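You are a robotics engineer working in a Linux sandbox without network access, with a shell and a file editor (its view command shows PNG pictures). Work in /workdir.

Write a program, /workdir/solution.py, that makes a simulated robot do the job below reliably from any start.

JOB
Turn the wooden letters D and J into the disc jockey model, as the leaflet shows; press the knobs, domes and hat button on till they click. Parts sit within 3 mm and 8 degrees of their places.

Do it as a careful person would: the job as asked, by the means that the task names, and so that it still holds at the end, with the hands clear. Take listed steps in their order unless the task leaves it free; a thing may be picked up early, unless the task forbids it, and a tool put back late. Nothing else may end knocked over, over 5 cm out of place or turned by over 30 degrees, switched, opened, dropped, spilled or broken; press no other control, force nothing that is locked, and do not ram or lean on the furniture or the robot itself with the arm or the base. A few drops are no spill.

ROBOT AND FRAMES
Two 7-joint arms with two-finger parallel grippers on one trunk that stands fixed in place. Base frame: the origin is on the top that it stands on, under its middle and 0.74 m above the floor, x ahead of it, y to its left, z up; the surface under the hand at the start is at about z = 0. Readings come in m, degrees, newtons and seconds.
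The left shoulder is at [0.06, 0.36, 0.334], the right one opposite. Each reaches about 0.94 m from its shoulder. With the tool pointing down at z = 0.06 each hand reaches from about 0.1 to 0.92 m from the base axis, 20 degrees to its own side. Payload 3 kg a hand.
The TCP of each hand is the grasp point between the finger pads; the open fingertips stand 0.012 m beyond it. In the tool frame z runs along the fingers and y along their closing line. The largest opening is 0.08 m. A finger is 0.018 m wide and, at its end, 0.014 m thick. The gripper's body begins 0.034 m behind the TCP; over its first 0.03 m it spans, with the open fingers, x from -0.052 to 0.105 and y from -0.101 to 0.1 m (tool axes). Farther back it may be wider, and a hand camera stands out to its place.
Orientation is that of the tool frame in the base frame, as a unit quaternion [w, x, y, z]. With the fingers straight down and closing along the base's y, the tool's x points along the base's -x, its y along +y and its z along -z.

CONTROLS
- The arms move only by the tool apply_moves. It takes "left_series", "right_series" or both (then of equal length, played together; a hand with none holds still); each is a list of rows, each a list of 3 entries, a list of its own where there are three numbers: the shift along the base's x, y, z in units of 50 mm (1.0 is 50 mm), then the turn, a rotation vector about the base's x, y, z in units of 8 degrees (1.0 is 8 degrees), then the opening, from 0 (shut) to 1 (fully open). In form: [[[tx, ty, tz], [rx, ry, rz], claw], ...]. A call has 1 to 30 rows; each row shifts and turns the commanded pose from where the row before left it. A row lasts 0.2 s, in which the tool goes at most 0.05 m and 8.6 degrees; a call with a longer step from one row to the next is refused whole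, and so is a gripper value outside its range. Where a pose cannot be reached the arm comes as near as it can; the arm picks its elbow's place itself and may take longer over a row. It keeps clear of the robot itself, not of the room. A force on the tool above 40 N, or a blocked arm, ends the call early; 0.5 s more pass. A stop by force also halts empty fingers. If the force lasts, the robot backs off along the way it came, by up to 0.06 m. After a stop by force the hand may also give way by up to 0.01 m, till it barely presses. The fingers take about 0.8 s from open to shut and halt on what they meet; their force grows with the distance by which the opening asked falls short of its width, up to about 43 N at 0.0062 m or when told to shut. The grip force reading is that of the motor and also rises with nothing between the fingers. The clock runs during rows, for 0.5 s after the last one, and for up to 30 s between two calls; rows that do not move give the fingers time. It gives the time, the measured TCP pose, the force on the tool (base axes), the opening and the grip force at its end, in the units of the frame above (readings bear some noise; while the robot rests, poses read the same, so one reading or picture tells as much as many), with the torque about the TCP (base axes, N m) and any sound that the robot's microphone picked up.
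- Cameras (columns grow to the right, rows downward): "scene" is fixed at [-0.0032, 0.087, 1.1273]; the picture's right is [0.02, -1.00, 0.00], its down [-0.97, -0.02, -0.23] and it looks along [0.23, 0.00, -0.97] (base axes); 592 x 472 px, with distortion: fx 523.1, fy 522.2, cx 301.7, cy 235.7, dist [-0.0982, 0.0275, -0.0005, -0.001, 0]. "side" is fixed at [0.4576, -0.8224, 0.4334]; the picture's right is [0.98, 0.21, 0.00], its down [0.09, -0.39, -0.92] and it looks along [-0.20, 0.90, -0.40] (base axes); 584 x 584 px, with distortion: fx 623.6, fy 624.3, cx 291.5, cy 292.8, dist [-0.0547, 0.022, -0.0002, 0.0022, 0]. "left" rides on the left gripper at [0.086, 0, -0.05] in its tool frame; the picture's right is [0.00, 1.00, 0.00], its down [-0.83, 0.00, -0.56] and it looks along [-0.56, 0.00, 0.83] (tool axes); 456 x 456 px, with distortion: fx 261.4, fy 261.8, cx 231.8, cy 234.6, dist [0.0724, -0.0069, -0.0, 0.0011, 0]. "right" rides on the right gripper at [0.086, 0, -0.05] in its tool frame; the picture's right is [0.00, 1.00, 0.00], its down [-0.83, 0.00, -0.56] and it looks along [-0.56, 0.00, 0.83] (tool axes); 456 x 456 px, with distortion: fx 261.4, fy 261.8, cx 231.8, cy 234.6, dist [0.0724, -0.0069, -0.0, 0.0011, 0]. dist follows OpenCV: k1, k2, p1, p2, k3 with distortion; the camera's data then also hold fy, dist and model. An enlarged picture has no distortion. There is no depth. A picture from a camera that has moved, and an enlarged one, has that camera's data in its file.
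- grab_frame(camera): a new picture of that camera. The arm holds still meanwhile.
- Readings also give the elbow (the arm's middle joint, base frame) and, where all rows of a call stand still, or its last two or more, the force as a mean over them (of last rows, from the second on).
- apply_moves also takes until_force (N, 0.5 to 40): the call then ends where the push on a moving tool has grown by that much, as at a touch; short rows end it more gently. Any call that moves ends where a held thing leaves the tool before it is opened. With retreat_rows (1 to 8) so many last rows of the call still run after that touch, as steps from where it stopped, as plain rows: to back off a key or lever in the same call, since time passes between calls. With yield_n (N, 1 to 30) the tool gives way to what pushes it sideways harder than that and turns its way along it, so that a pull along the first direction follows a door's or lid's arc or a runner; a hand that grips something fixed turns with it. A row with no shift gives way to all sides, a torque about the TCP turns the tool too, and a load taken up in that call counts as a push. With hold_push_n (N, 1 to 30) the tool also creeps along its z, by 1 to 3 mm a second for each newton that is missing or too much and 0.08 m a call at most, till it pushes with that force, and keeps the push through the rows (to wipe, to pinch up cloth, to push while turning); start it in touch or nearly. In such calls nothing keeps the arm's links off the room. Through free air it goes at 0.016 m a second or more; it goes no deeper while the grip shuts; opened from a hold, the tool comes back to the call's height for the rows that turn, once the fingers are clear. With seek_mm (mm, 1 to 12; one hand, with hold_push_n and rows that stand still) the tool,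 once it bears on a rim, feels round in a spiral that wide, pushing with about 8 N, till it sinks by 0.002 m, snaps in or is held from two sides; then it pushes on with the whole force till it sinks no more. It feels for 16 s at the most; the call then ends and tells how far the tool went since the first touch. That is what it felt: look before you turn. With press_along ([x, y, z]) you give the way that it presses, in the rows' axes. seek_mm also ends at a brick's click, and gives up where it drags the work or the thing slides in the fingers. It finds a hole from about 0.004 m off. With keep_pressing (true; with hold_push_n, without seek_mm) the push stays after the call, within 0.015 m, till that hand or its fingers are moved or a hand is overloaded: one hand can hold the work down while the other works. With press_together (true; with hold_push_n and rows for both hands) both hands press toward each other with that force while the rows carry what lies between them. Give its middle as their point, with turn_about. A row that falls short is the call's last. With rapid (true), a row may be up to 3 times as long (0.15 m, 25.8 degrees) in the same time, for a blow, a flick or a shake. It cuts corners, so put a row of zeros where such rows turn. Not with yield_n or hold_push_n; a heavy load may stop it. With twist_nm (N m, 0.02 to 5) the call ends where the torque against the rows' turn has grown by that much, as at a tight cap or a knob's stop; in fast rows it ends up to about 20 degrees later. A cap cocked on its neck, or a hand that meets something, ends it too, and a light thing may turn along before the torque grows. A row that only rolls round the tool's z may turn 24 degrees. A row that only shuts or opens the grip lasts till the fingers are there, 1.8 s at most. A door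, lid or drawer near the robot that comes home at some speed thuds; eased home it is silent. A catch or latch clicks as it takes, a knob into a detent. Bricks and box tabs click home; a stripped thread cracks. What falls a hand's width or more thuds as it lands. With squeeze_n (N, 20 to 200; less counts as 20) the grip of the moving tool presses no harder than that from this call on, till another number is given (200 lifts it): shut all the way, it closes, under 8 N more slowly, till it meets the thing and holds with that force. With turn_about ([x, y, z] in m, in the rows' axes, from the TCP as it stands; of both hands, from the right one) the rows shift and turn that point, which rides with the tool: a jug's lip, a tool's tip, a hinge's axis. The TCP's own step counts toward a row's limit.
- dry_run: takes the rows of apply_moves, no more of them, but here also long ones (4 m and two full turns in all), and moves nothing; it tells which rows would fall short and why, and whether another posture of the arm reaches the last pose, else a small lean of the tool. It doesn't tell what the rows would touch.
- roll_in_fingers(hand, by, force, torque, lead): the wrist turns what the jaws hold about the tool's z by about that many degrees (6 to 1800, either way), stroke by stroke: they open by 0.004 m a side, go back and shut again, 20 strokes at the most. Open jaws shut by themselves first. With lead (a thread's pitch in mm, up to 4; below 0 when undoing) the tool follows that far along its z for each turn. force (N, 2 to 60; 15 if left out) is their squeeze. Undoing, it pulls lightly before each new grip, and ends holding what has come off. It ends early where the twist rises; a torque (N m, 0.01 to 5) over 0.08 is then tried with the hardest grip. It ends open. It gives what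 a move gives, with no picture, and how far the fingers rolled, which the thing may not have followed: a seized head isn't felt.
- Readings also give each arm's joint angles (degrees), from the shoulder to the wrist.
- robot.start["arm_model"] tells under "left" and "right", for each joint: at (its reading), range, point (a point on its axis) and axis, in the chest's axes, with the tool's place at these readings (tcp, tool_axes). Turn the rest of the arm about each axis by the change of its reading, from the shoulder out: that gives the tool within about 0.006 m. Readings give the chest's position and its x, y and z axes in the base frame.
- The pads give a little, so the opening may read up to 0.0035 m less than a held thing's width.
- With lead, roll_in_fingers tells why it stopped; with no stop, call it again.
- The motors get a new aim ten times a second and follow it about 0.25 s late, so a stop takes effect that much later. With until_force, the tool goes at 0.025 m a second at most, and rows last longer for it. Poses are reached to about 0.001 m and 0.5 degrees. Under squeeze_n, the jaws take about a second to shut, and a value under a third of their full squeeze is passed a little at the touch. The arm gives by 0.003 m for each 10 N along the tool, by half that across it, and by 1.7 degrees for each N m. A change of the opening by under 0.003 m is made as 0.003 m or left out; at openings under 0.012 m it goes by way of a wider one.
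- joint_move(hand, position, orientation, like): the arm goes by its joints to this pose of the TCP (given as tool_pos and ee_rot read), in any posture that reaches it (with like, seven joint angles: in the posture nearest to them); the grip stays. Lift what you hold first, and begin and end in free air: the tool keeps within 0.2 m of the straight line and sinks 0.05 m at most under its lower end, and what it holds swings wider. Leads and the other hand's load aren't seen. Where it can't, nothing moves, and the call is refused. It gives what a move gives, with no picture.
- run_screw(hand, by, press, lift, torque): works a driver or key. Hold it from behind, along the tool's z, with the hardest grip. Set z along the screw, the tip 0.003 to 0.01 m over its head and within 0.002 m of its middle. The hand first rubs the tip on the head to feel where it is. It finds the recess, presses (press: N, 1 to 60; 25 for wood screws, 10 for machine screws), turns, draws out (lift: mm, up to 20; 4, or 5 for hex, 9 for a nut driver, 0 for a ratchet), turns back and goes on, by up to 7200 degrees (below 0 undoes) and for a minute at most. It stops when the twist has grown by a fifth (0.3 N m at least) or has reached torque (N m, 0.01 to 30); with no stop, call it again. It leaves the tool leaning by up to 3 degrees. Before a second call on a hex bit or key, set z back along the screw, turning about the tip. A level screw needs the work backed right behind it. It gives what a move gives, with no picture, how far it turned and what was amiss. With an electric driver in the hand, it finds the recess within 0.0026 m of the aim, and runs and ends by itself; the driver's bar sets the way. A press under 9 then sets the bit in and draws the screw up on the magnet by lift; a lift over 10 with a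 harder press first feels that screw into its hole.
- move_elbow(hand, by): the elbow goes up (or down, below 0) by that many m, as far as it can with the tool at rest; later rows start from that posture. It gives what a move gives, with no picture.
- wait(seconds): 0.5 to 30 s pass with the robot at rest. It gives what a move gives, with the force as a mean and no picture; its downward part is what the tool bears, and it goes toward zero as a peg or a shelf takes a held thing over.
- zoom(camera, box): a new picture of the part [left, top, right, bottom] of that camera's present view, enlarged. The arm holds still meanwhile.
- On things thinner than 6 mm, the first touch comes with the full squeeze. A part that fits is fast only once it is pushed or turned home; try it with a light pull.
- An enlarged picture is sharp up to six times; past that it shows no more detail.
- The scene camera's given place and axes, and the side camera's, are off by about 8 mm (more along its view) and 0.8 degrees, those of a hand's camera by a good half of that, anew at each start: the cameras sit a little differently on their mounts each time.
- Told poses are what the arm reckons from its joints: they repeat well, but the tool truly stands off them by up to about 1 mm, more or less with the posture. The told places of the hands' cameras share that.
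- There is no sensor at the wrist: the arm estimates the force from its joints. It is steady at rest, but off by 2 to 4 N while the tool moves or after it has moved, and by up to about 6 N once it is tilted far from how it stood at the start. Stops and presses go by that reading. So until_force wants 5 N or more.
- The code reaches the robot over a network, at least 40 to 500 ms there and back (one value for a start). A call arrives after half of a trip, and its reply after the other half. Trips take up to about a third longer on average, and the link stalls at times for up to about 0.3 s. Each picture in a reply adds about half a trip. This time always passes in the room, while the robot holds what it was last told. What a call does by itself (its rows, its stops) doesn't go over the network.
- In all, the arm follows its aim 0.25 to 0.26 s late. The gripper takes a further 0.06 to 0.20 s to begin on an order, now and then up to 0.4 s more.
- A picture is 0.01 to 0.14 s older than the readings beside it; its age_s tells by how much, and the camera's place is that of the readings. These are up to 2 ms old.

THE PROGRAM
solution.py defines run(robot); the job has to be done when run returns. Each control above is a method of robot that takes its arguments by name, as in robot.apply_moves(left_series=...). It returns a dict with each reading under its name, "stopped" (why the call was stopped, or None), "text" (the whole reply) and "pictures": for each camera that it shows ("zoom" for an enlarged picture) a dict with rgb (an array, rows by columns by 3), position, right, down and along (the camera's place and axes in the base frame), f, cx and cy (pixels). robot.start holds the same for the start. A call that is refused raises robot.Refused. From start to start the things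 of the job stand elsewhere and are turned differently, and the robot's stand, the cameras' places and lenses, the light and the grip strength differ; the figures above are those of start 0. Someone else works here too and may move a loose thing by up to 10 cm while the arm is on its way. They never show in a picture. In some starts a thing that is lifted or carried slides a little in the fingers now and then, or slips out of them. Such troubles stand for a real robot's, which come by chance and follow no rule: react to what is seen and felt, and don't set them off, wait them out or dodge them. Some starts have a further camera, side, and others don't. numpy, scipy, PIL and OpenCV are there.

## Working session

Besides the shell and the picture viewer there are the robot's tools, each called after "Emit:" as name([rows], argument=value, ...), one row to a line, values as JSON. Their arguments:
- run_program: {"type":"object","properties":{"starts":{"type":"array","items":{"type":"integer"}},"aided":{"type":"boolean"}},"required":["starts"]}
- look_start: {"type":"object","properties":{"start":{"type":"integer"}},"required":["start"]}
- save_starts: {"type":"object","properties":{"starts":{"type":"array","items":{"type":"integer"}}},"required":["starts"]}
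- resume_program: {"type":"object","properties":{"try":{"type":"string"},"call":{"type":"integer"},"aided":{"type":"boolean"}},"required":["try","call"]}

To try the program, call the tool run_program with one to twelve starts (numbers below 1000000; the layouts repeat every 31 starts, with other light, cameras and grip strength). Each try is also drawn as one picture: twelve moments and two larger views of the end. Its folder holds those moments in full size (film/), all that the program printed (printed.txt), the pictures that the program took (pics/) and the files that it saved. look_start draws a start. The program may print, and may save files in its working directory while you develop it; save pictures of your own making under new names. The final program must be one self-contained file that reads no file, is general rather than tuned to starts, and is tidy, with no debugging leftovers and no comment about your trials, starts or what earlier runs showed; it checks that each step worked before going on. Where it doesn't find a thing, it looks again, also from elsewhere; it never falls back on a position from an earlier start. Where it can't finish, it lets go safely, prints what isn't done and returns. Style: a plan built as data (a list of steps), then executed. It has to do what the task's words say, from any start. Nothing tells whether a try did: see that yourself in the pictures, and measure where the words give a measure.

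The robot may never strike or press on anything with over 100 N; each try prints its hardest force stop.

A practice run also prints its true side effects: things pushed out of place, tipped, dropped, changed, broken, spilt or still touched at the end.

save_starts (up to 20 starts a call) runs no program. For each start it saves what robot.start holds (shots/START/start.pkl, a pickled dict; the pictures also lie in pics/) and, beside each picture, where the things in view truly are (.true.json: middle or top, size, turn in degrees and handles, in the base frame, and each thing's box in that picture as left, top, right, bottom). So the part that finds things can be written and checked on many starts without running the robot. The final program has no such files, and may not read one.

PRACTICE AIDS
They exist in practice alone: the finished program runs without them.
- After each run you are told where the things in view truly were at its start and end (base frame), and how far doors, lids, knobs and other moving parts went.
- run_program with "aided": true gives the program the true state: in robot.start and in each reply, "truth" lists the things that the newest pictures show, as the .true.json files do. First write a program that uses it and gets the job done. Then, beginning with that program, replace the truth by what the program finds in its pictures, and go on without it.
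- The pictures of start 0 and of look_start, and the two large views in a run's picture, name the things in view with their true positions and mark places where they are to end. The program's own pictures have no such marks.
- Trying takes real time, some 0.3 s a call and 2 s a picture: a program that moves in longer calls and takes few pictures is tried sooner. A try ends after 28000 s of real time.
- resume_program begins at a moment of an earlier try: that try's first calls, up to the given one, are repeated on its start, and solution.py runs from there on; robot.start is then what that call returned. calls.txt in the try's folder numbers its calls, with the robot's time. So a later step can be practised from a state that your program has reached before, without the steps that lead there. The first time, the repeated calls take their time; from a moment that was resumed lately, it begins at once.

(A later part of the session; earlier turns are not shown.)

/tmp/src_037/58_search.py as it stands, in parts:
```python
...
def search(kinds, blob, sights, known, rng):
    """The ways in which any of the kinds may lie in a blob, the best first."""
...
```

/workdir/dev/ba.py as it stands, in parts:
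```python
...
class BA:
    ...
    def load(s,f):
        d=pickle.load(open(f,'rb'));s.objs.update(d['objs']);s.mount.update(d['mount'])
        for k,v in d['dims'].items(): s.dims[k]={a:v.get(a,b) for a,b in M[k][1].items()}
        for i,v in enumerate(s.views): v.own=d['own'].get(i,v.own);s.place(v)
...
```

```bash
cd /workdir; cat src/58_search.py; sed -n 1,85p src/57_hull.py
```

```text
def spread_out(points, count):
    """Indices of points that lie as far apart as may be."""
    chosen, distance = [0], norm(points - points[0])
    for _ in range(min(count, len(points)) - 1):
        chosen.append(distance.argmax())
        distance = np.minimum(distance, norm(points - points[chosen[-1]]))
    return np.array(chosen)


class Outline:
    """A blob's paint in one view: samples of its border, and for each pixel the way to where the paint may be."""

    def __init__(self, sight, blob):
        self.view = view = sight.view
        pixels, depth = view.project(blob.points)
        self.scale = view.focal[0] * MM / max(depth.mean(), 0.03)
        self.origin = pixels.min(0) - 40 * self.scale
        extent = pixels.max(0) + 40 * self.scale - self.origin
        self.step = max(1.0, 0.6 * self.scale, extent.max() / 500)
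        self.shape = shape = np.maximum(extent / self.step, 1).astype(int)
        grid = self.origin + self.step * np.stack(np.indices(shape), -1)
        labels = sight.labels_at(view.eye + view.rays(grid.reshape(-1, 2)) * depth.mean()).reshape(shape)
        lumps = ndimage.label(ndimage.binary_opening(labels == blob.colour))[0]
        touched = lumps[self.cells(pixels)]
        own = np.isin(lumps, touched[touched > 0])
        border = grid[own & ~ndimage.binary_erosion(own)]
        self.border = border[spread_out(border, 36)] if len(border) > 12 else None
        self.border_terms = None if self.border is None else np.float32(np.c_[-2 * self.border, np.ones(len(self.border))])
        barred = (labels == WOOD) | ((labels == BACKDROP) & (blob.colour < WHITE))
        nearest = ndimage.distance_transform_edt(barred, return_distances=False, return_indices=True)
        self.pull = np.moveaxis(nearest - np.indices(shape), 0, -1) * self.step

    def cells(self, pixels):
        return tuple(np.moveaxis(np.round((pixels - self.origin) / self.step).clip(0, self.shape - 1).astype(int), -1, 0))

    def misses(self, points):
        """For sets of model points: those that should move in the picture, and by how many pixels."""
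        pixels = self.view.project(points)[0]
        outside = self.pull[self.cells(pixels[:, :40])]
        nearest = np.argmin(self.border_terms @ np.float32([*np.moveaxis(pixels, -1, 0), dot(pixels, pixels)]).swapaxes(0, 1), -1)
        uncovered = self.border - np.take_along_axis(pixels, nearest[..., None], 1)
        return (np.concatenate([points[:, :40], np.take_along_axis(points, nearest[..., None], 1)], 1),
                np.concatenate([outside, uncovered], 1))


def guess_poses(kind, blob, outlines, count, rng):
    """Unlike poses in which a kind's paint fills the outlines, the likeliest first."""
    points, _, colours = kind.shape.skin
    paint = points[colours == blob.colour]
    paint, hull = paint[spread_out(paint, 120)], points[spread_out(points, 30)]
    ups = [up for up in itertools.product((0, 1, -1), repeat=3) if 0 < np.abs(up).sum() < 3]
    rots = np.concatenate([turn(2, np.arange(12) * 30 * DEG) @ rot_onto(up, UP) for up in ups])
    places = np.vstack([np.tile(blob.centre, (len(rots), 1)), rng.choice(blob.points, len(rots))])
    rots = np.concatenate([rots, rots])
    poses = frame(rots, places - rots @ paint.mean(0))
    for width, keep in ((12, 432), (8, 300), (6, 200), (4, 150), (3, 120), (3, 100), (2, 80), (2, 80), (2, 80)):
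        centres, cloud = carry(poses, paint.mean(0)), carry(poses, paint)
        square = np.diag([1 / (20 * MM)] * 3 + [1 / (25 * DEG)] * 3) ** 2 * 4
        slope, cost = 0, 0
        for outline in outlines:
            moving, offsets = outline.misses(cloud)
            size = norm(offsets) / outline.scale
            jacobian = motion_jacobian(outline.view, moving, unit(offsets), centres[:, None]) / outline.scale
            weighted = np.swapaxes(jacobian, 1, 2) / (width ** 2 + size ** 2)[:, None]
            square, slope = square + weighted @ jacobian, slope + weighted @ size[..., None]
            cost += np.log1p((size / width) ** 2).mean(-1) / len(outlines)
        poses = nudged(poses, 1.3 * np.linalg.solve(square, slope)[..., 0], centres)
        lowest = carry(poses, hull)[..., 2].min(-1)
        cost += np.log1p((np.minimum(lowest + 2 * MM, 0) / (8 * MM)) ** 2)
        order = np.argsort(cost)[:keep]
        poses, cost = poses[order], cost[order]
    chosen = []
    for pose in poses[cost < cost[0] + 0.35]:
        if not any(alike(kind, pose, other, 4 * MM, 25 * DEG) for other in chosen):
            chosen.append(pose)
    return chosen[:count]


def alike(kind, a, b, distance, angle):
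    shift, turned = gap(a @ kind.symmetries, b)
    return norm(carry(a, kind.shape.centre) - carry(b, kind.shape.centre)) < distance and turned.min() < angle


def colour_match(body, sights):
    """How well the pictures show the body's colours where they should, from 0 to 1; its small marks count, too."""
    points, normals, colours = body.shape.skin
    points, normals = carry(body.pose, points), normals @ body.pose[:3, :3].T
    likes, which = [np.zeros(0)], [np.zeros(0, int)]
    for sight in sights:
        rays = points - sight.view.eye
        seen = (dot(unit(rays), normals) < -0.25) & (colours != HOLE) & (sight.labels_at(points) != UNSEEN)
        seen[seen] = trace_body(body, sight.view.eye, rays[seen])[0] > 0.998
        if seen.any():
            rgb = sight.view.sample(sight.view.project(points[seen])[0][:, None])[:, 0]
            likes.append(likeness(shades(rgb), colours[seen], 1.5))
            which.append(colours[seen])
    likes, which = np.concatenate(likes), np.concatenate(which)
    weights = np.bincount(which)[which] ** -0.5
    return likes @ weights / max(weights.sum(), 1e-6)


@dataclass
class Finding:
    body: Body
    fit: Fit
    colour: float

    @property
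    def evidence(self):
        return self.fit.evidence * self.colour

    @property
    def plausible(self):
        return self.fit.share > 0.55 and self.colour > 0.5

    @property
    def convincing(self):
        return self.fit.share > 0.75 and self.colour > 0.6


def weigh(body, sights, known, prior=spread(4, 12)):
    """The body fitted to the sights, with how well they bear it out."""
    fit = fit_edges([(sight.view, [body]) for sight in sights], known, prior, (4, 2.5, 1.5, 0.8), 100, 0.6)
    return Finding(body.moved(fit.motion), fit, colour_match(body.moved(fit.motion), sights))


def look_alikes(body):
    """The body turned over and round about the middle of its paint."""
    points, _, colours = body.shape.skin
    paint = points[colours == body.kind.colour]
    turns = np.array([(0, 0, 0, 180, 0, 0), (0, 0, 0, 0, 180, 0)] + [(0, 0, 0, 0, 0, yaw) for yaw in (180, 90, -90)]) * DEG
    poses = body.pose @ nudged(np.eye(4), turns[:1 if body.kind.turns == ROUND else 5], (paint.min(0) + paint.max(0)) / 2)
    return [Body(body.kind, pose) for pose in poses]


def best_first(findings):
    return sorted(findings, key=lambda finding: -finding.evidence)


def search(kinds, blob, sights, known, rng):
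    """The ways in which any of the kinds may lie in a blob, the best first."""
    outlines = [outline for outline in (Outline(sight, blob) for sight in sights) if outline.border is not None]
    if len(outlines) < 2:
        return []
    findings = best_first(weigh(Body(kind, pose), sights, known)
                          for kind in kinds for pose in guess_poses(kind, blob, outlines, 24, rng))
    for _ in range(3):
        if findings[0].fit.share < 0.8:
            motions = nudged(np.eye(4), rng.normal(0, [1.5 * MM] * 3 + [12 * DEG] * 3, (12, 6)), blob.centre)
            findings = best_first(findings + [weigh(finding.body.moved(motion), sights, known)
                                              for finding, motion in zip(findings[:4] * 3, motions)])
    return best_first(findings + [weigh(body, sights, known) for body in look_alikes(findings[0].body)])


def rivalry(findings):
    """The evidence for the best other reading, as a share of that for the first."""
    best = findings[0]
    rivals = [other.evidence for other in findings if other.body.kind is not best.body.kind
              or not alike(best.body.kind, other.body.pose, best.body.pose, 5 * MM, 25 * DEG)]
    return max(rivals, default=0) / max(best.evidence, 1e-6)

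# ----------------------------------------------------------------------------
# Finding painted things
# ----------------------------------------------------------------------------

class Sight:
    """A view read for paints, with what is known already screened out."""
    STRIDE = 4

    def __init__(self, view, bodies, corner):
        self.view = view
        columns, rows = (np.arange(0, size, self.STRIDE) + 1.5 for size in view.size)
        rays = view.rays(np.stack(np.meshgrid(columns, rows), -1).reshape(-1, 2))
        cover, colour = np.full(len(rays), np.inf), np.full(len(rays), UNSEEN)
        for body in in_the_way(bodies + view.riders, view.eye, rays):
            depth, _, colours = trace_body(body, view.eye, rays)
            colour = np.where(depth < cover, colours if body.kind.pinches or body.kind.colour == WOOD else BACKDROP, colour)
            cover = np.minimum(cover, depth)
        centres, radii = np.float32(view.balls[:, :3] - view.eye), np.float32(view.balls[:, 3:])
        along = centres @ np.float32(unit(rays)).T
        hit = along > np.sqrt(np.maximum(dot(centres, centres)[:, None] - (radii + 0.012) ** 2, 0))
        arm = np.where(hit, along - radii / 2, np.inf).min(0, initial=np.inf) / norm(rays)
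        colour[arm < cover], cover = BACKDROP, np.minimum(cover, arm)
        ground = corner - view.eye + rays * view.eye[2] / np.minimum(rays[:, 2:], -1e-3)
        colour[np.isinf(cover) & np.any((ground[:, :2] < 0.005) | (ground[:, :2] > TABLE - 0.005), 1)] = BACKDROP
        self.cover = ndimage.minimum_filter(np.float32(cover).reshape(len(rows), -1), 3)
        colour = ndimage.minimum_filter(np.uint8(colour).reshape(len(rows), -1), 3)
        colour = colour.repeat(self.STRIDE, 0).repeat(self.STRIDE, 1)[:view.size[1], :view.size[0]]
        self.labels = view.labels.copy()
        self.labels[(view.labels == colour) & (colour != WOOD)] = UNSEEN
        self.labels[(colour == BACKDROP) & np.isin(view.labels, (WHITE, BLACK))] = BACKDROP

    def labels_at(self, points):
        pixels, depth = self.view.project(points)
        inside = self.view.holds(pixels) & (depth > 0.03)
        x, y = np.round(pixels[inside]).astype(int).T
        labels = np.full(len(points), UNSEEN)
        labels[inside] = np.where(depth[inside] < self.cover[y // self.STRIDE, x // self.STRIDE], self.labels[y, x], UNSEEN)
        return labels


@dataclass(eq=False)
class Blob:
    """A lump of space that shows one paint from every side."""
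    colour: int
    points: np.ndarray
    volume: float

    @property
    def centre(self):
        return self.points.mean(0)

    def may_be(self, kind):
        if self.colour == COLOUR_INDEX.get(kind.label):
            return 0.03 < self.volume / kind.volume < 1
        return kind.colour == self.colour and 0.2 < self.volume / kind.volume < 15


def solid_paints(sights, points):
    """For each point of a box-shaped grid, the paint that the views agree on; wood where they don't."""
    votes = np.zeros((UNSEEN + 1, len(points)), np.uint8)
    ends = box_corners(points[None, [0, -1]])
    for sight in sights:
        pixels, depth = sight.view.project(ends)
        if depth.min() < 0.03 or np.all((pixels.max(0) > 0) & (pixels.min(0) < sight.view.size)):
            alive = np.nonzero(votes[WOOD] < 3)[0]
            votes[sight.labels_at(points[alive]), alive] += 1
    paint, count = votes[:WOOD].argmax(0), votes[:WOOD].max(0)
    against = votes[WOOD] + votes[BACKDROP] * (paint < WHITE)
    return np.uint8(np.where((count >= 2) & (against <= count // 3) & (2 * count >= votes[:WOOD].sum(0)), paint, WOOD))


def find_blobs(sights, low, high, step):
    origin = np.asarray(low) + step / 2
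    paints = np.full(np.ceil((high - origin) / step).astype(int), WOOD, np.uint8)
    for i, j in itertools.product(range(0, paints.shape[0], 40), range(0, paints.shape[1], 40)):
        tile = paints[i:i + 40, j:j + 40]
        tile.flat = solid_paints(sights, origin + step * (np.argwhere(tile == WOOD) + (i, j, 0)))
    blobs = []
    for colour in np.unique(paints[paints != WOOD]):
        lumps = ndimage.label(paints == colour, np.ones((3, 3, 3)))[0]
        for index, box in enumerate(ndimage.find_objects(lumps), 1):
            cells = np.argwhere(lumps[box] == index) + [side.start for side in box]
            blobs.append(Blob(int(colour), origin + step * cells, len(cells) * step ** 3))
    return sorted(blobs, key=lambda blob: -blob.volume)
```

```bash
cd /workdir; cat > tmp/vs.py <<'E'
import re,glob,sys,collections,numpy as np
rows=collections.defaultdict(list)
for d in sorted(glob.glob('runs/03[67]_start*')+[x for a in sys.argv[1:] for x in glob.glob(a)]):
    if d.endswith('036_start45'): continue
    L=[l for l in open(d+'/log.txt')]
    for i,l in enumerate(L):
        m=re.search(r'verify (.*?) \[(.*?)\] mm \[(.*?)\] deg views (\d+) share (\S+) of (\d+) colour (\S+)',l)
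        if not m: continue
        nxt=L[i+1] if i+1<len(L) else ''
        if 'verify '+m[1] in nxt and int(re.search(r'views (\d+)',nxt)[1])>int(m[4]): continue
        t=np.array(m[2].split(),float); r=np.array(m[3].split(),float)
        rows[m[1].replace('left ','').replace('right ','').replace('rear ','').replace('front ','')].append((np.hypot(*t[:2]),t[2],np.hypot(*r[:2]),abs(r[2]),float(m[5]),int(m[4]),d[5:]))
for k,v in rows.items():
    a=np.array([x[:6] for x in v])
    print('%-13s n%3d'%(k,len(v)),'xy',np.percentile(a[:,0],[50,95,100]).round(1),'z',np.percentile(a[:,1],[0,50,95,100]).round(1),'tilt',np.percentile(a[:,2],[50,95,100]).round(1),'yaw',np.percentile(a[:,3],[50,95,100]).round(1),'share',np.percentile(a[:,4],[0,5,50]).round(2))
    for x in v:
        if x[1]>2.2 or x[2]>6.5 or x[0]>2.5: print('      ',np.round(x[:6],2),x[6])
E
python tmp/vs.py
```

```text
desk leg      n 42 xy [0.3 0.7 0.9] z [-0.4  0.3  1.   2.2] tilt [0.2 0.6 0.8] yaw [0.4 1.4 1.7] share [0.85 0.87 0.95]
desk top      n 21 xy [0.5 0.8 1.2] z [-1.7 -0.1  0.4  1.1] tilt [0.4 0.8 0.9] yaw [0.1 0.4 0.5] share [0.88 0.94 0.96]
record        n195 xy [0.3 0.8 1.2] z [-2.  -0.5  0.2  1. ] tilt [1.1 2.2 4.6] yaw [0.3 0.8 1.7] share [0.7  0.76 0.9 ]
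mixer         n 22 xy [0.4 0.7 1.4] z [-0.6  0.9  1.4  1.6] tilt [0.2 1.5 6.6] yaw [0.2 0.4 0.7] share [0.83 0.92 0.98]
       [ 1.39 -0.57  6.6   0.2   0.83  1.  ] 036_start41
knob          n189 xy [0.4 1.  1.9] z [-0.7  0.3  1.2  2.5] tilt [1.  2.8 6.6] yaw [0.2 0.8 1.4] share [0.76 0.85 0.93]
       [ 1.92 -0.18  6.61  0.2   0.99  1.  ] 036_start101
       [0.63 2.54 0.64 0.7  0.95 3.  ] 036_start46
trousers      n 26 xy [0.4 1.5 4.1] z [-0.   0.7  1.7  1.8] tilt [0.2 0.6 3. ] yaw [0.2 0.7 0.8] share [0.21 0.3  0.96]
       [4.09 1.71 0.2  0.6  0.93 5.  ] 036_start106
shirt         n 24 xy [0.3 0.6 1.7] z [0.2 0.4 0.8 1.2] tilt [0.2 0.3 0.4] yaw [0.2 0.4 0.4] share [0.43 0.83 0.95]
reaching arm  n 67 xy [0.7 1.1 2.7] z [-1.   0.9  2.6  4.6] tilt [4.5 6.4 9.2] yaw [0.5 2.1 4.6] share [0.26 0.76 0.95]
       [0.88 2.88 6.24 0.6  0.9  1.  ] 036_start34
       [ 2.71 -0.56  0.72  4.6   0.26  4.  ] 036_start35
       [1.03 2.87 6.03 0.8  0.77 1.  ] 036_start40
       [0.87 4.64 9.06 0.5  0.97 5.  ] 037_start49
       [0.94 4.22 9.19 0.1  0.95 6.  ] 037_start49
       [0.78 1.91 8.21 2.3  0.42 7.  ] 037_start53
raised arm    n 82 xy [0.8 1.3 2.2] z [-0.8  0.5  1.   1.6] tilt [4.5 4.8 5.2] yaw [0.4 2.1 5.6] share [0.77 0.82 0.93]
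J head        n 22 xy [0.4 0.8 1.1] z [-2.4  0.5  1.7  1.9] tilt [0.1 1.3 2. ] yaw [0.1 0.6 0.7] share [0.26 0.9  0.96]
D hat         n 22 xy [0.4 0.7 0.8] z [-1.5  0.2  1.2  1.3] tilt [0.3 0.8 2.1] yaw [0.2 0.8 1. ] share [0.2  0.94 0.98]
headphones    n 25 xy [0.3 1.1 1.1] z [-0.7 -0.3  0.5  0.7] tilt [0.2 0.6 1.6] yaw [0.2 0.5 0.6] share [0.2  0.87 0.97]
hat button    n 63 xy [0.6 1.1 2.1] z [-0.4  0.2  1.2  1.9] tilt [0.7 1.7 4.9] yaw [0.3 0.9 1.3] share [0.22 0.78 0.92]
speaker       n 50 xy [0.6 1.3 1.5] z [-0.2  1.5  2.2  2.9] tilt [0.1 0.2 0.7] yaw [0.1 0.4 0.5] share [0.89 0.92 0.97]
       [0.55 2.21 0.1  0.   0.92 3.  ] 036_start40
       [0.91 2.93 0.1  0.   0.96 5.  ] 036_start40
       [1.06 2.36 0.   0.4  0.99 3.  ] 037_start49
dome          n136 xy [0.3 0.6 0.8] z [-0.4  0.8  2.2  3.4] tilt [0.8 2.2 4. ] yaw [0.4 1.4 2.6] share [0.79 0.84 0.9 ]
       [0.4  2.3  0.32 0.4  0.81 1.  ] 036_start101
       [0.32 2.35 0.57 0.2  0.85 1.  ] 036_start33
       [0.57 2.41 0.92 0.1  0.89 1.  ] 036_start46
       [0.79 2.63 0.78 0.6  0.84 1.  ] 037_start49
       [0.3  3.39 0.1  2.6  0.87 5.  ] 037_start49
       [0.45 2.41 0.41 0.4  0.84 1.  ] 037_start54
       [0.57 2.61 0.54 0.   0.83 1.  ] 037_start55
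```

```bash
cd /workdir; ls runs/037_start49 | head -30; cat runs/037_start49/printed.txt | head -20; grep -E "verify|model" runs/037_start49/log.txt | cut -c1-150 | tail -50
```

```text
calls.txt
cp_s0.pkl
cp_s1.pkl
cp_s10.pkl
cp_s11.pkl
cp_s12.pkl
cp_s13.pkl
cp_s14.pkl
cp_s15.pkl
cp_s16.pkl
cp_s17.pkl
cp_s18.pkl
cp_s19.pkl
cp_s2.pkl
cp_s3.pkl
cp_s4.pkl
cp_s5.pkl
cp_s6.pkl
cp_s7.pkl
cp_s8.pkl
cp_s9.pkl
cp_stock.pkl
film
film.png
log.txt
moves.pkl
ov
pics
printed.txt
solution.py
The disc jockey model is complete.
[ 238| 622|  75|137]    verify left desk leg [-0.29  0.22  2.2 ] mm [ 0.1  0.  -0.4] deg views 1 share 0.98 of 142 colour 0.88 rival 0.00
[ 270| 678|  77|163]    verify right desk leg [-0.02 -0.3   0.25] mm [-0.  -0.  -0.5] deg views 1 share 0.97 of 149 colour 0.81 rival 0.00
[ 308| 739|  82|190]    verify desk top [-0.31 -0.06 -0.09] mm [-0.5  0.   0.2] deg views 1 share 0.97 of 463 colour 1.00 rival 0.00
[ 364| 808|  90|222]    verify left record [ 0.12  0.09 -0.21] mm [-0.8  0.8  0.3] deg views 1 share 0.89 of 184 colour 0.85 rival 0.00
[ 407| 862|  93|252]    verify right record [-0.14 -0.28  0.41] mm [-0.2 -0.1 -0.3] deg views 1 share 1.00 of 140 colour 0.89 rival 0.00
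[ 450| 947|  97|283]    verify mixer [-0.51  0.15  0.74] mm [-0.2  0.5 -0.2] deg views 1 share 0.96 of 236 colour 0.67 rival 0.00
[ 485|1004| 101|311]    verify rear knob [ 0.25  0.31 -0.6 ] mm [-0.5 -0.5  0.2] deg views 1 share 0.97 of 81 colour 0.88 rival 0.00
[ 518|1048| 104|338]    verify front knob [-0.16 -0.45  0.13] mm [ 0.4 -0.7  0. ] deg views 1 share 0.95 of 75 colour 0.89 rival 0.00
[ 549|1089| 106|363]    verify trousers [0.13 0.46 1.01] mm [0.2 0.1 0.1] deg views 1 share 0.93 of 271 colour 0.72 rival 0.00
[ 582|1131| 111|388]    verify shirt [0.2  0.1  0.71] mm [ 0.  -0.3 -0.2] deg views 1 share 0.94 of 347 colour 0.78 rival 0.00
[ 626|1192| 120|417]    verify reaching arm [ 0.19 -0.98  4.58] mm [-5.5 -7.6 -0.4] deg views 1 share 0.97 of 103 colour 0.99 rival 0.12
[ 633|1202| 121|421]    verify reaching arm [ 0.06 -0.97  4.7 ] mm [-5.5 -7.2 -0.5] deg views 3 share 0.98 of 337 colour 0.99 rival 0.35
[ 642|1213| 122|425]    verify reaching arm [ 0.04 -0.87  4.64] mm [-5.5 -7.2 -0.5] deg views 5 share 0.97 of 593 colour 0.97 rival 0.36
[ 751|1493| 163|481]    verify raised arm [0.18 1.02 0.85] mm [ 4.5 -0.4  0.5] deg views 1 share 0.96 of 127 colour 0.96 rival 0.21
[ 786|1555| 168|508]    verify J head [ 0.15  0.84 -0.46] mm [ 1.4 -0.1  0. ] deg views 1 share 0.96 of 215 colour 0.75 rival 0.63
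[ 819|1608| 171|536]    verify D hat [ 0.35 -0.41  1.24] mm [-0.3 -0.  -0. ] deg views 1 share 0.98 of 184 colour 0.90 rival 0.00
[ 884|1742| 195|566]    verify headphones [ 0.25  0.31 -0.27] mm [ 0.1 -0.2 -0.2] deg views 1 share 0.98 of 358 colour 0.87 rival 0.00
[ 925|1821| 202|596]    verify hat button [-0.17 -0.15  0.5 ] mm [ 0.5 -0.5  0. ] deg views 1 share 0.92 of 79 colour 0.99 rival 0.00
[ 958|1883| 205|621]    verify left speaker [0.1  0.88 2.55] mm [ 0.  -0.  -0.4] deg views 1 share 0.98 of 259 colour 0.92 rival 1.01
[ 983|1910| 207|632]    verify left speaker [-0.1   1.06  2.36] mm [ 0.   0.  -0.4] deg views 3 share 0.99 of 894 colour 0.87 rival 0.73
[1024|1973| 210|662]    verify right speaker [-0.32 -0.39  2.08] mm [ 0.1  0.  -0.2] deg views 1 share 1.00 of 250 colour 0.71 rival 0.99
[1036|1985| 211|669]    verify right speaker [-0.22 -0.39  1.81] mm [ 0.   0.1 -0.2] deg views 3 share 0.99 of 962 colour 0.69 rival 0.66
[1073|2047| 216|698]    verify left dome [-0.77 -0.16  2.63] mm [-0.5  0.6 -0.6] deg views 1 share 0.84 of 100 colour 0.99 rival 0.00
[1140|2173| 222|744]    verify right dome [0.12 0.06 4.23] mm [-0.2 -0.3  0.3] deg views 1 share 0.81 of 93 colour 0.93 rival 0.00
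[1147|2184| 222|749]    verify right dome [ 0.28 -0.25  3.54] mm [0.1 0.1 1.6] deg views 3 share 0.86 of 294 colour 0.97 rival 0.00
[1159|2199| 224|756]    verify right dome [ 0.27 -0.14  3.39] mm [0.  0.1 2.6] deg views 5 share 0.87 of 479 colour 0.97 rival 0.00
[1187|2234| 226|776]    model [0.28 0.32 0.87] mm [-0.   0.1 -0.2] deg share 0.78 of 8725
[1187|2236| 226|776]    verify right dome [ 0.21 -0.32  1.1 ] mm [-0.4 -0.2  0.1] deg views 3 share 0.88 of 303 colour 0.99 rival 0.00
[1187|2237| 226|776]    verify left dome [ 0.1  -0.34  1.29] mm [-0.  -1.1 -1.5] deg views 3 share 0.90 of 320 colour 0.99 rival 0.00
[1187|2238| 227|776]    verify hat button [1.02 0.46 0.4 ] mm [-0.2  0.1  0.5] deg views 3 share 0.88 of 239 colour 1.00 rival 0.00
[1187|2238| 227|776]    verify raised arm [0.15 0.93 0.52] mm [ 4.7 -0.5  0.2] deg views 2 share 0.87 of 238 colour 0.90 rival 0.42
[1187|2239| 227|776]    verify reaching arm [1.03 0.21 4.03] mm [-4.8 -7.2  0.9] deg views 2 share 0.95 of 202 colour 0.98 rival 0.28
[1199|2253| 228|783]    verify reaching arm [ 0.92 -0.12  4.19] mm [-6.2 -6.5  0.1] deg views 4 share 0.95 of 438 colour 0.96 rival 0.27
[1211|2265| 230|791]    verify reaching arm [ 0.93 -0.15  4.22] mm [-6.5 -6.5  0.1] deg views 6 share 0.95 of 699 colour 0.96 rival 0.25
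[1211|2266| 230|791]    verify front knob [-0.45  0.32  0.29] mm [ 1.6 -1.  -0.3] deg views 3 share 0.89 of 219 colour 0.79 rival 0.00
[1211|2266| 230|791]    verify rear knob [-0.23  1.26 -0.51] mm [ 1.8 -2.5 -0.2] deg views 1 share 0.89 of 78 colour 0.90 rival 0.00
[1211|2267| 230|791]    verify right record [ 0.08  0.48 -0.01] mm [-4.2 -1.8 -0.5] deg views 2 share 0.84 of 377 colour 0.61 rival 0.00
[1211|2267| 230|791]    verify left record [-0.47 -0.32 -0.46] mm [-0.6 -2.2 -0.5] deg views 2 share 0.83 of 310 colour 0.67 rival 0.00
```

```bash
cd /workdir; python - <<'E'
import json,glob
f=sorted(glob.glob('shots/0/pics/*scene*.true.json'))[0]
d=json.load(open(f))
for t in (d if isinstance(d,list) else d.get('things',d)): print({k:v for k,v in t.items() if k!='box'})
E
for d in runs/037_start*; do awk '/== left speaker/{f=1} f' $d/log.txt | grep -E "push|take" | cut -c22-130 | tr '\n' '|' | sed 's/\[[^]]*\] deg//g; s/take //g' | cut -c1-700; echo; done
```

```text
{'name': 'model stage', 'centre': [0.222, 0.081, 0.015], 'size': [0.25, 0.16, 0.029], 'yaw': -26.0, 'tilt': 0, 'foot_top_z': [0.0, 0.029]}
{'name': 'toy speaker', 'centre': [0.39, 0.457, 0.041], 'size': [0.044, 0.04, 0.07], 'yaw': 105.0, 'tilt': 0, 'foot_top_z': [0.006, 0.076]}
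{'name': 'desk leg', 'centre': [0.283, 0.243, 0.037], 'size': [0.024, 0.024, 0.061], 'yaw': 120.0, 'tilt': 0, 'foot_top_z': [0.006, 0.067]}
{'name': 'toy speaker', 'centre': [0.442, 0.349, 0.039], 'size': [0.044, 0.04, 0.07], 'yaw': -103.0, 'tilt': 10, 'foot_top_z': [0.0, 0.077]}
{'name': 'desk leg', 'centre': [0.321, 0.306, 0.037], 'size': [0.024, 0.024, 0.061], 'yaw': 165.0, 'tilt': 0, 'foot_top_z': [0.006, 0.067]}
{'name': 'toy record', 'centre': [0.164, 0.524, 0.005], 'size': [0.042, 0.042, 0.009], 'yaw': -62.0, 'tilt': 0, 'foot_top_z': [0.0, 0.009]}
{'name': 'desk top', 'centre': [0.255, 0.402, 0.015], 'size': [0.136, 0.054, 0.017], 'yaw': -90.0, 'tilt': 0, 'foot_top_z': [0.006, 0.023]}
{'name': 'mixer block', 'centre': [0.524, 0.418, 0.011], 'size': [0.028, 0.048, 0.021], 'yaw': 15.0, 'tilt': 0, 'foot_top_z': [0.0, 0.021]}
{'name': 'trouser block', 'centre': [0.413, -0.03, 0.028], 'size': [0.038, 0.024, 0.056], 'yaw': 65.0, 'tilt': 0, 'foot_top_z': [0.0, 0.056]}
{'name': 'shirt block', 'centre': [0.208, -0.218, 0.03], 'size': [0.072, 0.024, 0.048], 'yaw': 88.0, 'tilt': 0, 'foot_top_z': [0.006, 0.054]}
{'name': 'reaching arm', 'centre': [0.205, -0.285, 0.012], 'size': [0.031, 0.063, 0.014], 'yaw': -90.0, 'tilt': 0, 'foot_top_z': [0.005, 0.019]}
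{'name': 'raised arm', 'centre': [0.485, -0.145, 0.008], 'size': [0.039, 0.018, 0.044], 'yaw': -124.0, 'tilt': 90, 'foot_top_z': [-0.004, 0.021]}
{'name': 'j-shaped head', 'centre': [0.233, -0.34, 0.031], 'size': [0.046, 0.02, 0.061], 'yaw': 13.0, 'tilt': 0, 'foot_top_z': [0.0, 0.061]}
{'name': 'd-shaped hat', 'centre': [0.338, -0.216, 0.031], 'size': [0.052, 0.02, 0.05], 'yaw': 145.0, 'tilt': 0, 'foot_top_z': [0.006, 0.056]}
{'name': 'toy headphones', 'centre': [0.427, -0.324, 0.013], 'size': [0.081, 0.026, 0.072], 'yaw': -97.0, 'tilt': 89, 'foot_top_z': [0.0, 0.027]}
{'name': 'mixer knob', 'centre': [0.218, 0.301, 0.014], 'size': [0.014, 0.014, 0.015], 'yaw': -38.0, 'tilt': 0, 'foot_top_z': [0.006, 0.021]}
SPEAKER(417,366,40.8)y66 right cost 1.38 w 40 lean 15 15 |   push 9 True [-0.13  1.25  2.45] mm  [-2.9  0.   0.1] []|SPEAKER(514,521,34.3)y104 left cost 1.84 w 40 lean 30 30 |   push 9 True [ 0.26 -0.42  2.13] mm  [2.7 0.1 0.2] []|DOME(360,383,18.8)y-122 left cost 1.04 w 24 lean 15 15 |   push 9 True [ 0.16 -0.37  2.21] mm  [ 0.  -0.7  0.4] []|   push 18 True [ 0.8   0.5  -0.39] mm  [-0.2 -1.1  1.1] []|   push 31 True [ 0.88 -0.95  2.85] mm  [0.  0.  3.3] ['heard: snap']|DOME(566,360,12.8)y118 left cost 2.17 w 24 lean 30 30 |   push 9 True [-0.1  -0.42  7.41] mm  [ 1.6 -0.7  0.4] []|   push 9 True [ 0.   -0.1   2.81] mm  [ 2.1 -0.2 -1. ] []|   push 18 True [ 0.7  -0.1   0.81] mm  [ 1.5 -0.8 

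 SPEAKER(440,25,41.2)y-90 left cost 1.63 w 40 lean 0 0 |    push 9 True [-0.46 -0.35 10.56] mm  [-1.3  0.4  1.2] []|    push 9 True [ 0.1  -0.    2.36] mm  [-1.7 -1.   0. ] []| SPEAKER(423,217,40.9)y60 left cost 1.47 w 40 lean 30 30 |    push 9 True [0.59 0.48 1.85] mm  [-1.3 -0.3  2.8] []| DOME(342,-48,12.7)y93 left cost 0.93 w 24 lean 0 0 |    push 9 True [-0.1  -0.54  6.86] mm  [-1.2  0.7  0.9] []|    push 9 True [-0.2  -0.1   2.26] mm  [0.  0.1 1.4] []|    push 18 True [ 0.2  -0.4   2.36] mm  [-1.1 -0.2  1.4] []|    push 31 False [ 0.69 -2.31  1.61] mm  [-0.8  4.  24.3] ['heard: snap']| DOME(374,80,18.9)y148 left cost 1.17 w 24 lean 0 0 |    push 9 True [ 0.07 -0.24  2.03] mm  [-0.4 -0.2

SPEAKER(421,475,40.9)y104 left cost 2.45 w 40 lean 0 0 |   push 9 True [ 0.69  0.86 10.33] mm  [-0.3 -0.2  2.3] []|   push 9 True [-0.4  -0.1   2.23] mm  [-0.3 -0.3  1.2] []|SPEAKER(466,-8,34.8)y-80 left cost 2.77 w 44 lean 30 30 |   push 9 True [-0.06 -0.17  1.56] mm  [-0.8 -0.4 -0.2] []|DOME(564,336,12.5)y91 left cost 0.99 w 24 lean 0 0 |   push 9 True [ 0.05 -0.14  1.92] mm  [ 0.  -1.4  1.6] []|   push 18 True [0.3  0.4  0.92] mm  [-0.5 -1.2  0.2] ['heard: snap']|DOME(374,330,18.4)y-154 left cost 1.11 w 24 lean 15 15 |   push 9 True [0.55 0.29 0.97] mm  [ 0.4  0.3 -1.3] ['heard: snap']|

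SPEAKER(312,8,40.5)y-115 right cost 1.46 w 40 lean 30 30 |   push 9 True [0.05 0.83 1.82] mm  [-0.2  1.2  0.3] ['hardest press of base, trunk or arm s|SPEAKER(203,307,34.5)y-63 right cost 2.85 w 44 lean 30 30 |   push 9 True [-0.12 -0.41 -0.01] mm  [1.3 2.2 1.4] ['hardest press of base, trunk or ar|DOME(452,123,18.0)y-147 left cost 0.85 w 24 lean 0 0 |   push 9 True [ 0.25 -0.14  0.44] mm  [0.1 0.7 1.2] ['heard: snap', 'hardest press of ba|DOME(375,80,17.9)y90 left cost 1.17 w 24 lean 0 0 |   push 9 True [ 0.21 -0.26  5.82] mm  [0.6 0.8 0.8] ['hardest press of base, trunk or ar|   push 9 True [-0.1   0.1   1.52] mm  [ 1.5 -0.8  1.1] ['hardest press of base, trunk or arm s|   push 18 False [ 

SPEAKER(446,471,37.5)y-86^9 left cost 2.88 w 40 lean 18 15 |   push 9 True [0.15 0.86 2.04] mm  [ 1.5 -1.6  1.3] ['head pan, tilt: [14.1, 64.4]']|SPEAKER(199,557,34.9)y-165 left cost 5.18 w 40 lean 30 30 aside|   push 5 False [0.99 0.26 0.02] mm  [-3.4 -2.9  6.4] ['head pan, tilt: [14.1, 64.4]']|SPEAKER(481,420,34.8)y120 left cost 1.50 w 40 lean 30 30 |   push 9 True [-0.05 -1.06  9.94] mm  [-1.4 -4.  -0.1] ['head pan, tilt: [14.1, 64.4]']|   push 9 True [-0.1  -0.1   2.34] mm  [ 0.3 -4.2 -0.7] ['head pan, tilt: [14.1, 64.4]']|DOME(180,66,12.3)y56 right cost 1.65 w 24 lean 15 15 |   push 9 True [0.42 1.12 1.61] mm  [-1.3 -1.7  2. ] ['head pan, tilt: [14.1, 64.4]']|   push 18 False [0.4  0.1 

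SPEAKER(451,154,41.2)y117 right cost 1.36 w 40 lean 15 15 |   push 9 True [0.33 0.56 1.53] mm  [-1.6  1.2  0.7] []|SPEAKER(399,397,35.1)y-3 left cost 1.32 w 40 lean 30 30 |   push 9 True [ 0.17 -0.36  1.79] mm  [-0.6 -0.3  0.9] []|DOME(374,180,18.7)y-180 left cost 1.10 w 24 lean 15 15 |   push 9 True [-0.1   0.08  2.14] mm  [ 0.1 -0.1 -0.2] []|   push 18 True [ 0.1  -0.2   2.14] mm  [-1.9  0.6  2. ] []|   push 31 True [ 0.69 -0.72  1.76] mm  [-1.5 -1.9  1.5] ['heard: snap']|DOME(391,97,18.7)y-62 left cost 1.07 w 24 lean 15 15 |   push 9 True [ 0.3  -0.71  1.93] mm  [-0.7 -0.9  1.9] []|   push 18 True [-0.3   0.3   0.53] mm  [-0.3 -0.2  1.6] ['heard: snap']|

SPEAKER(540,-320,35.0)y-180 right cost 2.14 w 40 lean 0 0 |   push 9 True [0.25 0.77 2.  ] mm  [ 0.6 -0.2  3.5] []|SPEAKER(364,506,40.7)y-61 left cost 2.29 w 40 lean 45 45 |   push 9 True [-0.41 -0.7   2.13] mm  [-0.8 -1.  -0.5] []|DOME(373,379,18.3)y-120 left cost 1.02 w 24 lean 15 15 |   push 9 True [0.85 0.24 2.06] mm  [ 1.3 -0.8  2.9] []|   push 18 True [-0.3   0.3  -1.74] mm  [ 0.4 -1.8  2.2] ['heard: snap']|DOME(203,233,12.5)y-115 right cost 1.12 w 24 lean 0 0 |   push 9 True [0.11 0.38 1.67] mm  [-0.2 -0.9  0.5] []|   push 18 True [0.1  0.3  1.17] mm  [ 1.  -0.1  0.7] []|   push 31 False [1.07 1.93 1.6 ] mm  [-5.3 -7.3 27.2] ['heard: snap']|

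SPEAKER(242,199,41.3)y-163 right cost 1.55 w 40 lean 0 0 |   push 9 True [ 0.31 -0.51  2.18] mm  [-1.9  1.6  0.3] []|SPEAKER(539,254,35.2)y131 right cost 2.18 w 40 lean 15 15 |   push 9 True [-0.05  1.1   1.94] mm  [-0.5  3.1  0.7] []|DOME(311,249,18.8)y-124 right cost 1.01 w 24 lean 0 0 |   push 9 True [0.16 0.08 5.63] mm  [-1.4  0.9  0.9] []|   push 9 True [0.   0.   1.13] mm  [-1.7  1.4  0.4] []|   push 18 True [0.2  0.3  1.33] mm  [-1.6  0.5  0.6] []|   push 31 True [0.6  1.22 1.86] mm  [-0.6  1.4  0.8] ['heard: snap']|DOME(428,166,12.0)y135^88 left cost 7.97 w 24 lean 45 45 aside|   push 5 True [-0.62  0.02  0.1 ] mm  [ 0.2 -1.2  1.7] []|DOME(378,382,17.6)y177^98 left cost 2.69 w 24 lea

SPEAKER(423,561,35.8)y69 left cost 2.10 w 40 lean 0 0 |   push 9 True [-0.57  0.47 10.04] mm  [ 0.3 -1.5 -1.5] []|   push 9 True [0.5  0.   2.34] mm  [-3.5  0.1 -0.9] []|SPEAKER(591,343,36.2)y24 left cost 2.23 w 44 lean 45 45 |   push 9 True [0.93 0.17 1.67] mm  [-1.9 -0.6 -0.6] []|DOME(526,365,13.3)y-177 left cost 1.14 w 24 lean 0 0 |   push 9 True [ 0.63 -0.82  1.83] mm  [-2.9 -0.4  2.9] []|   push 18 True [-0.3   0.4   0.23] mm  [-3.  -0.3 -3.1] ['heard: snap']|DOME(394,290,19.0)y87 left cost 1.08 w 24 lean 15 15 |   push 9 True [ 0.3  -0.29  1.94] mm  [-1.3 -0.4  0.8] []|   push 18 False [ 0.6  -0.2  -0.26] mm  [-5.1  1.  15.1] []|   push 31 False [ 1.32 -1.82  1.27] mm  [-8.   3.  27.8]

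SPEAKER(379,690,34.5)y-78 left cost 2.35 w 40 lean 30 30 |   push 9 True [-0.36  0.52  1.56] mm  [ 1.4 -0.6 -0.1] []|SPEAKER(466,568,40.2)y72 left cost 1.90 w 40 lean 45 45 |   push 9 True [0.17 0.14 2.34] mm  [-2.  -0.7  2.7] []|DOME(555,646,11.4)y-123 left cost 1.79 w 24 lean 15 15 |   push 9 True [ 0.03 -0.09  1.57] mm  [ 0.4 -1.2 -1. ] []|   push 18 True [-0.3   0.4  -1.13] mm  [ 0.4 -0.7 -0.1] []|   push 31 True [0.78 0.04 1.62] mm  [-0.6 -1.3  3.9] ['heard: snap']|DOME(373,481,17.8)y65 left cost 1.31 w 24 lean 15 15 |   push 9 True [ 0.42 -0.13  1.57] mm  [-2.1  0.1  1.7] []|   push 18 True [ 0.3  -0.6  -1.03] mm  [-1.  -1.2  0.9] ['heard: snap']|

SPEAKER(460,119,41.2)y-174 left cost 2.63 w 40 lean 0 0 |   push 9 True [-0.13  0.06  1.52] mm  [ 0.6 -0.2  1.5] []|SPEAKER(348,416,34.9)y-34 left cost 2.78 w 40 lean 30 30 |   push 9 True [-0.17  0.91  1.69] mm  [0.2 1.1 1.9] []|DOME(374,180,18.7)y27 left cost 1.01 w 24 lean 15 15 |   push 9 True [ 0.56 -1.15  6.38] mm  [ 0.5 -1.1  1.1] []|   push 9 True [ 0.1  -0.8   1.68] mm  [-0.1  0.3  3. ] []|   push 18 False [-0.2   0.2  -1.12] mm  [-0.8  2.7 16.8] ['heard: snap']|DOME(282,136,18.8)y128 right cost 0.95 w 24 lean 0 0 |   push 9 True [-0.26  0.06  1.91] mm  [-0.4  0.3  2.5] []|   push 18 True [0.2  0.1  1.81] mm  [-0.4  1.   1.9] []|   push 31 True [0.55 0.72 1.98] mm  [1.1 1.4 3.5] ['h

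SPEAKER(465,522,41.0)y48 left cost 2.37 w 40 lean 0 0 |   push 9 True [-0.03 -0.66 11.47] mm  [-0.8 -0.6  0.6] []|   push 9 True [ 0.1   0.   11.46] mm  [-0.8 -0.4  0.4] []|   push 18 True [ 0.2   0.5  11.26] mm  [-0.9  0.3  0.5] []|   push 9 True [-0.21  1.22 10.36] mm  [-0.2 -0.7  1.6] []|   push 9 True [-0.3   0.    2.06] mm  [-1.   0.   1.8] []|SPEAKER(462,224,34.5)y-3 left cost 4.50 w 40 lean 0 0 aside|   push 5 True [ 0.59 -0.94 -0.08] mm  [-0.7 -0.3  2.7] []|SPEAKER(338,-141,41.2)y29 left cost 1.52 w 40 lean 30 30 |   push 9 True [ 0.43 -0.88  1.74] mm  [-1.6 -2.9  1.5] []|DOME(374,372,18.1)y30 right cost 1.08 w 24 lean 15 15 |   push 9 True [0.57 0.51 1.78] mm  [ 0.3 -1.4  1.6] []|  
```

```bash
cd /workdir; grep -rl "toy speaker" runs/037_start49 | head; ls runs/037_start49/film | head -30; tail -3 runs/037_start49/calls.txt; for d in runs/037_start*; do awk '/== desk top/{f=1} /== left speaker/{f=0} f' $d/log.txt | grep -E "==|push 9" | awk '/==/{n=$0; sub(/.*== /,"",n); sub(/ [0-9]+$/,"",n)} /push/{s=$0; sub(/.*(True|False) \[/,"",s); sub(/\].*/,"",s); split(s,a," "); last[n]=a[3]} END{printf "desk %s mixer %s trousers %s shirt %s head %s hat %s phones %s\n",last["desk top"],last["mixer"],last["trousers"],last["shirt"],last["J head"],last["D hat"],last["headphones"]}'; done
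```

```text
00_0s.png
01_37s.png
02_82s.png
03_135s.png
04_207s.png
05_285s.png
06_395s.png
07_548s.png
08_787s.png
09_921s.png
10_1078s.png
11_1216s.png
791 1211.2 s zoom
792 1214.3 s joint_move
793 1216.3 s joint_move
desk 0.31 mixer 1.26 trousers 0.8 shirt 0.72 head 0.12 hat 1.3 phones -0.
desk 0.38 mixer 1.08 trousers 0.94 shirt 0.14 head 0.46 hat 0.32 phones 0.17
desk 0.14 mixer 1.33 trousers 0.53 shirt 0.6 head 0.72 hat 1.74 phones -0.65
desk -0.21 mixer 0.76 trousers 0.54 shirt 0.64 head 1.85 hat 0.37 phones -0.45
desk 0.3 mixer 1.35 trousers 1.24 shirt 0.62 head 0.53 hat 0.47 phones 0.17
desk 1.29 mixer 0.95 trousers 1.13 shirt 0.28 head 0.67 hat 0.79 phones 0.4
desk -0.06 mixer 1.07 trousers 1.77 shirt 0.53 head 0.19 hat 0.68 phones 0.47
desk -1.51 mixer 1.17 trousers 0.78 shirt 0.57 head 0.4 hat 0.6 phones -0.61
desk 0.59 mixer 0.87 trousers 1.08 shirt 0.41 head 0.4 hat 1.16 phones 0.12
desk -0.61 mixer 1.47 trousers 0.51 shirt 0.08 head 0.25 hat -0.93 phones -0.6
desk 0.62 mixer 0.96 trousers 0.86 shirt 0.43 head 0.46 hat 1.04 phones 0.13
desk 0.46 mixer 1.09 trousers 0.47 shirt 0.31 head 0.76 hat 0.52 phones -0.63
```

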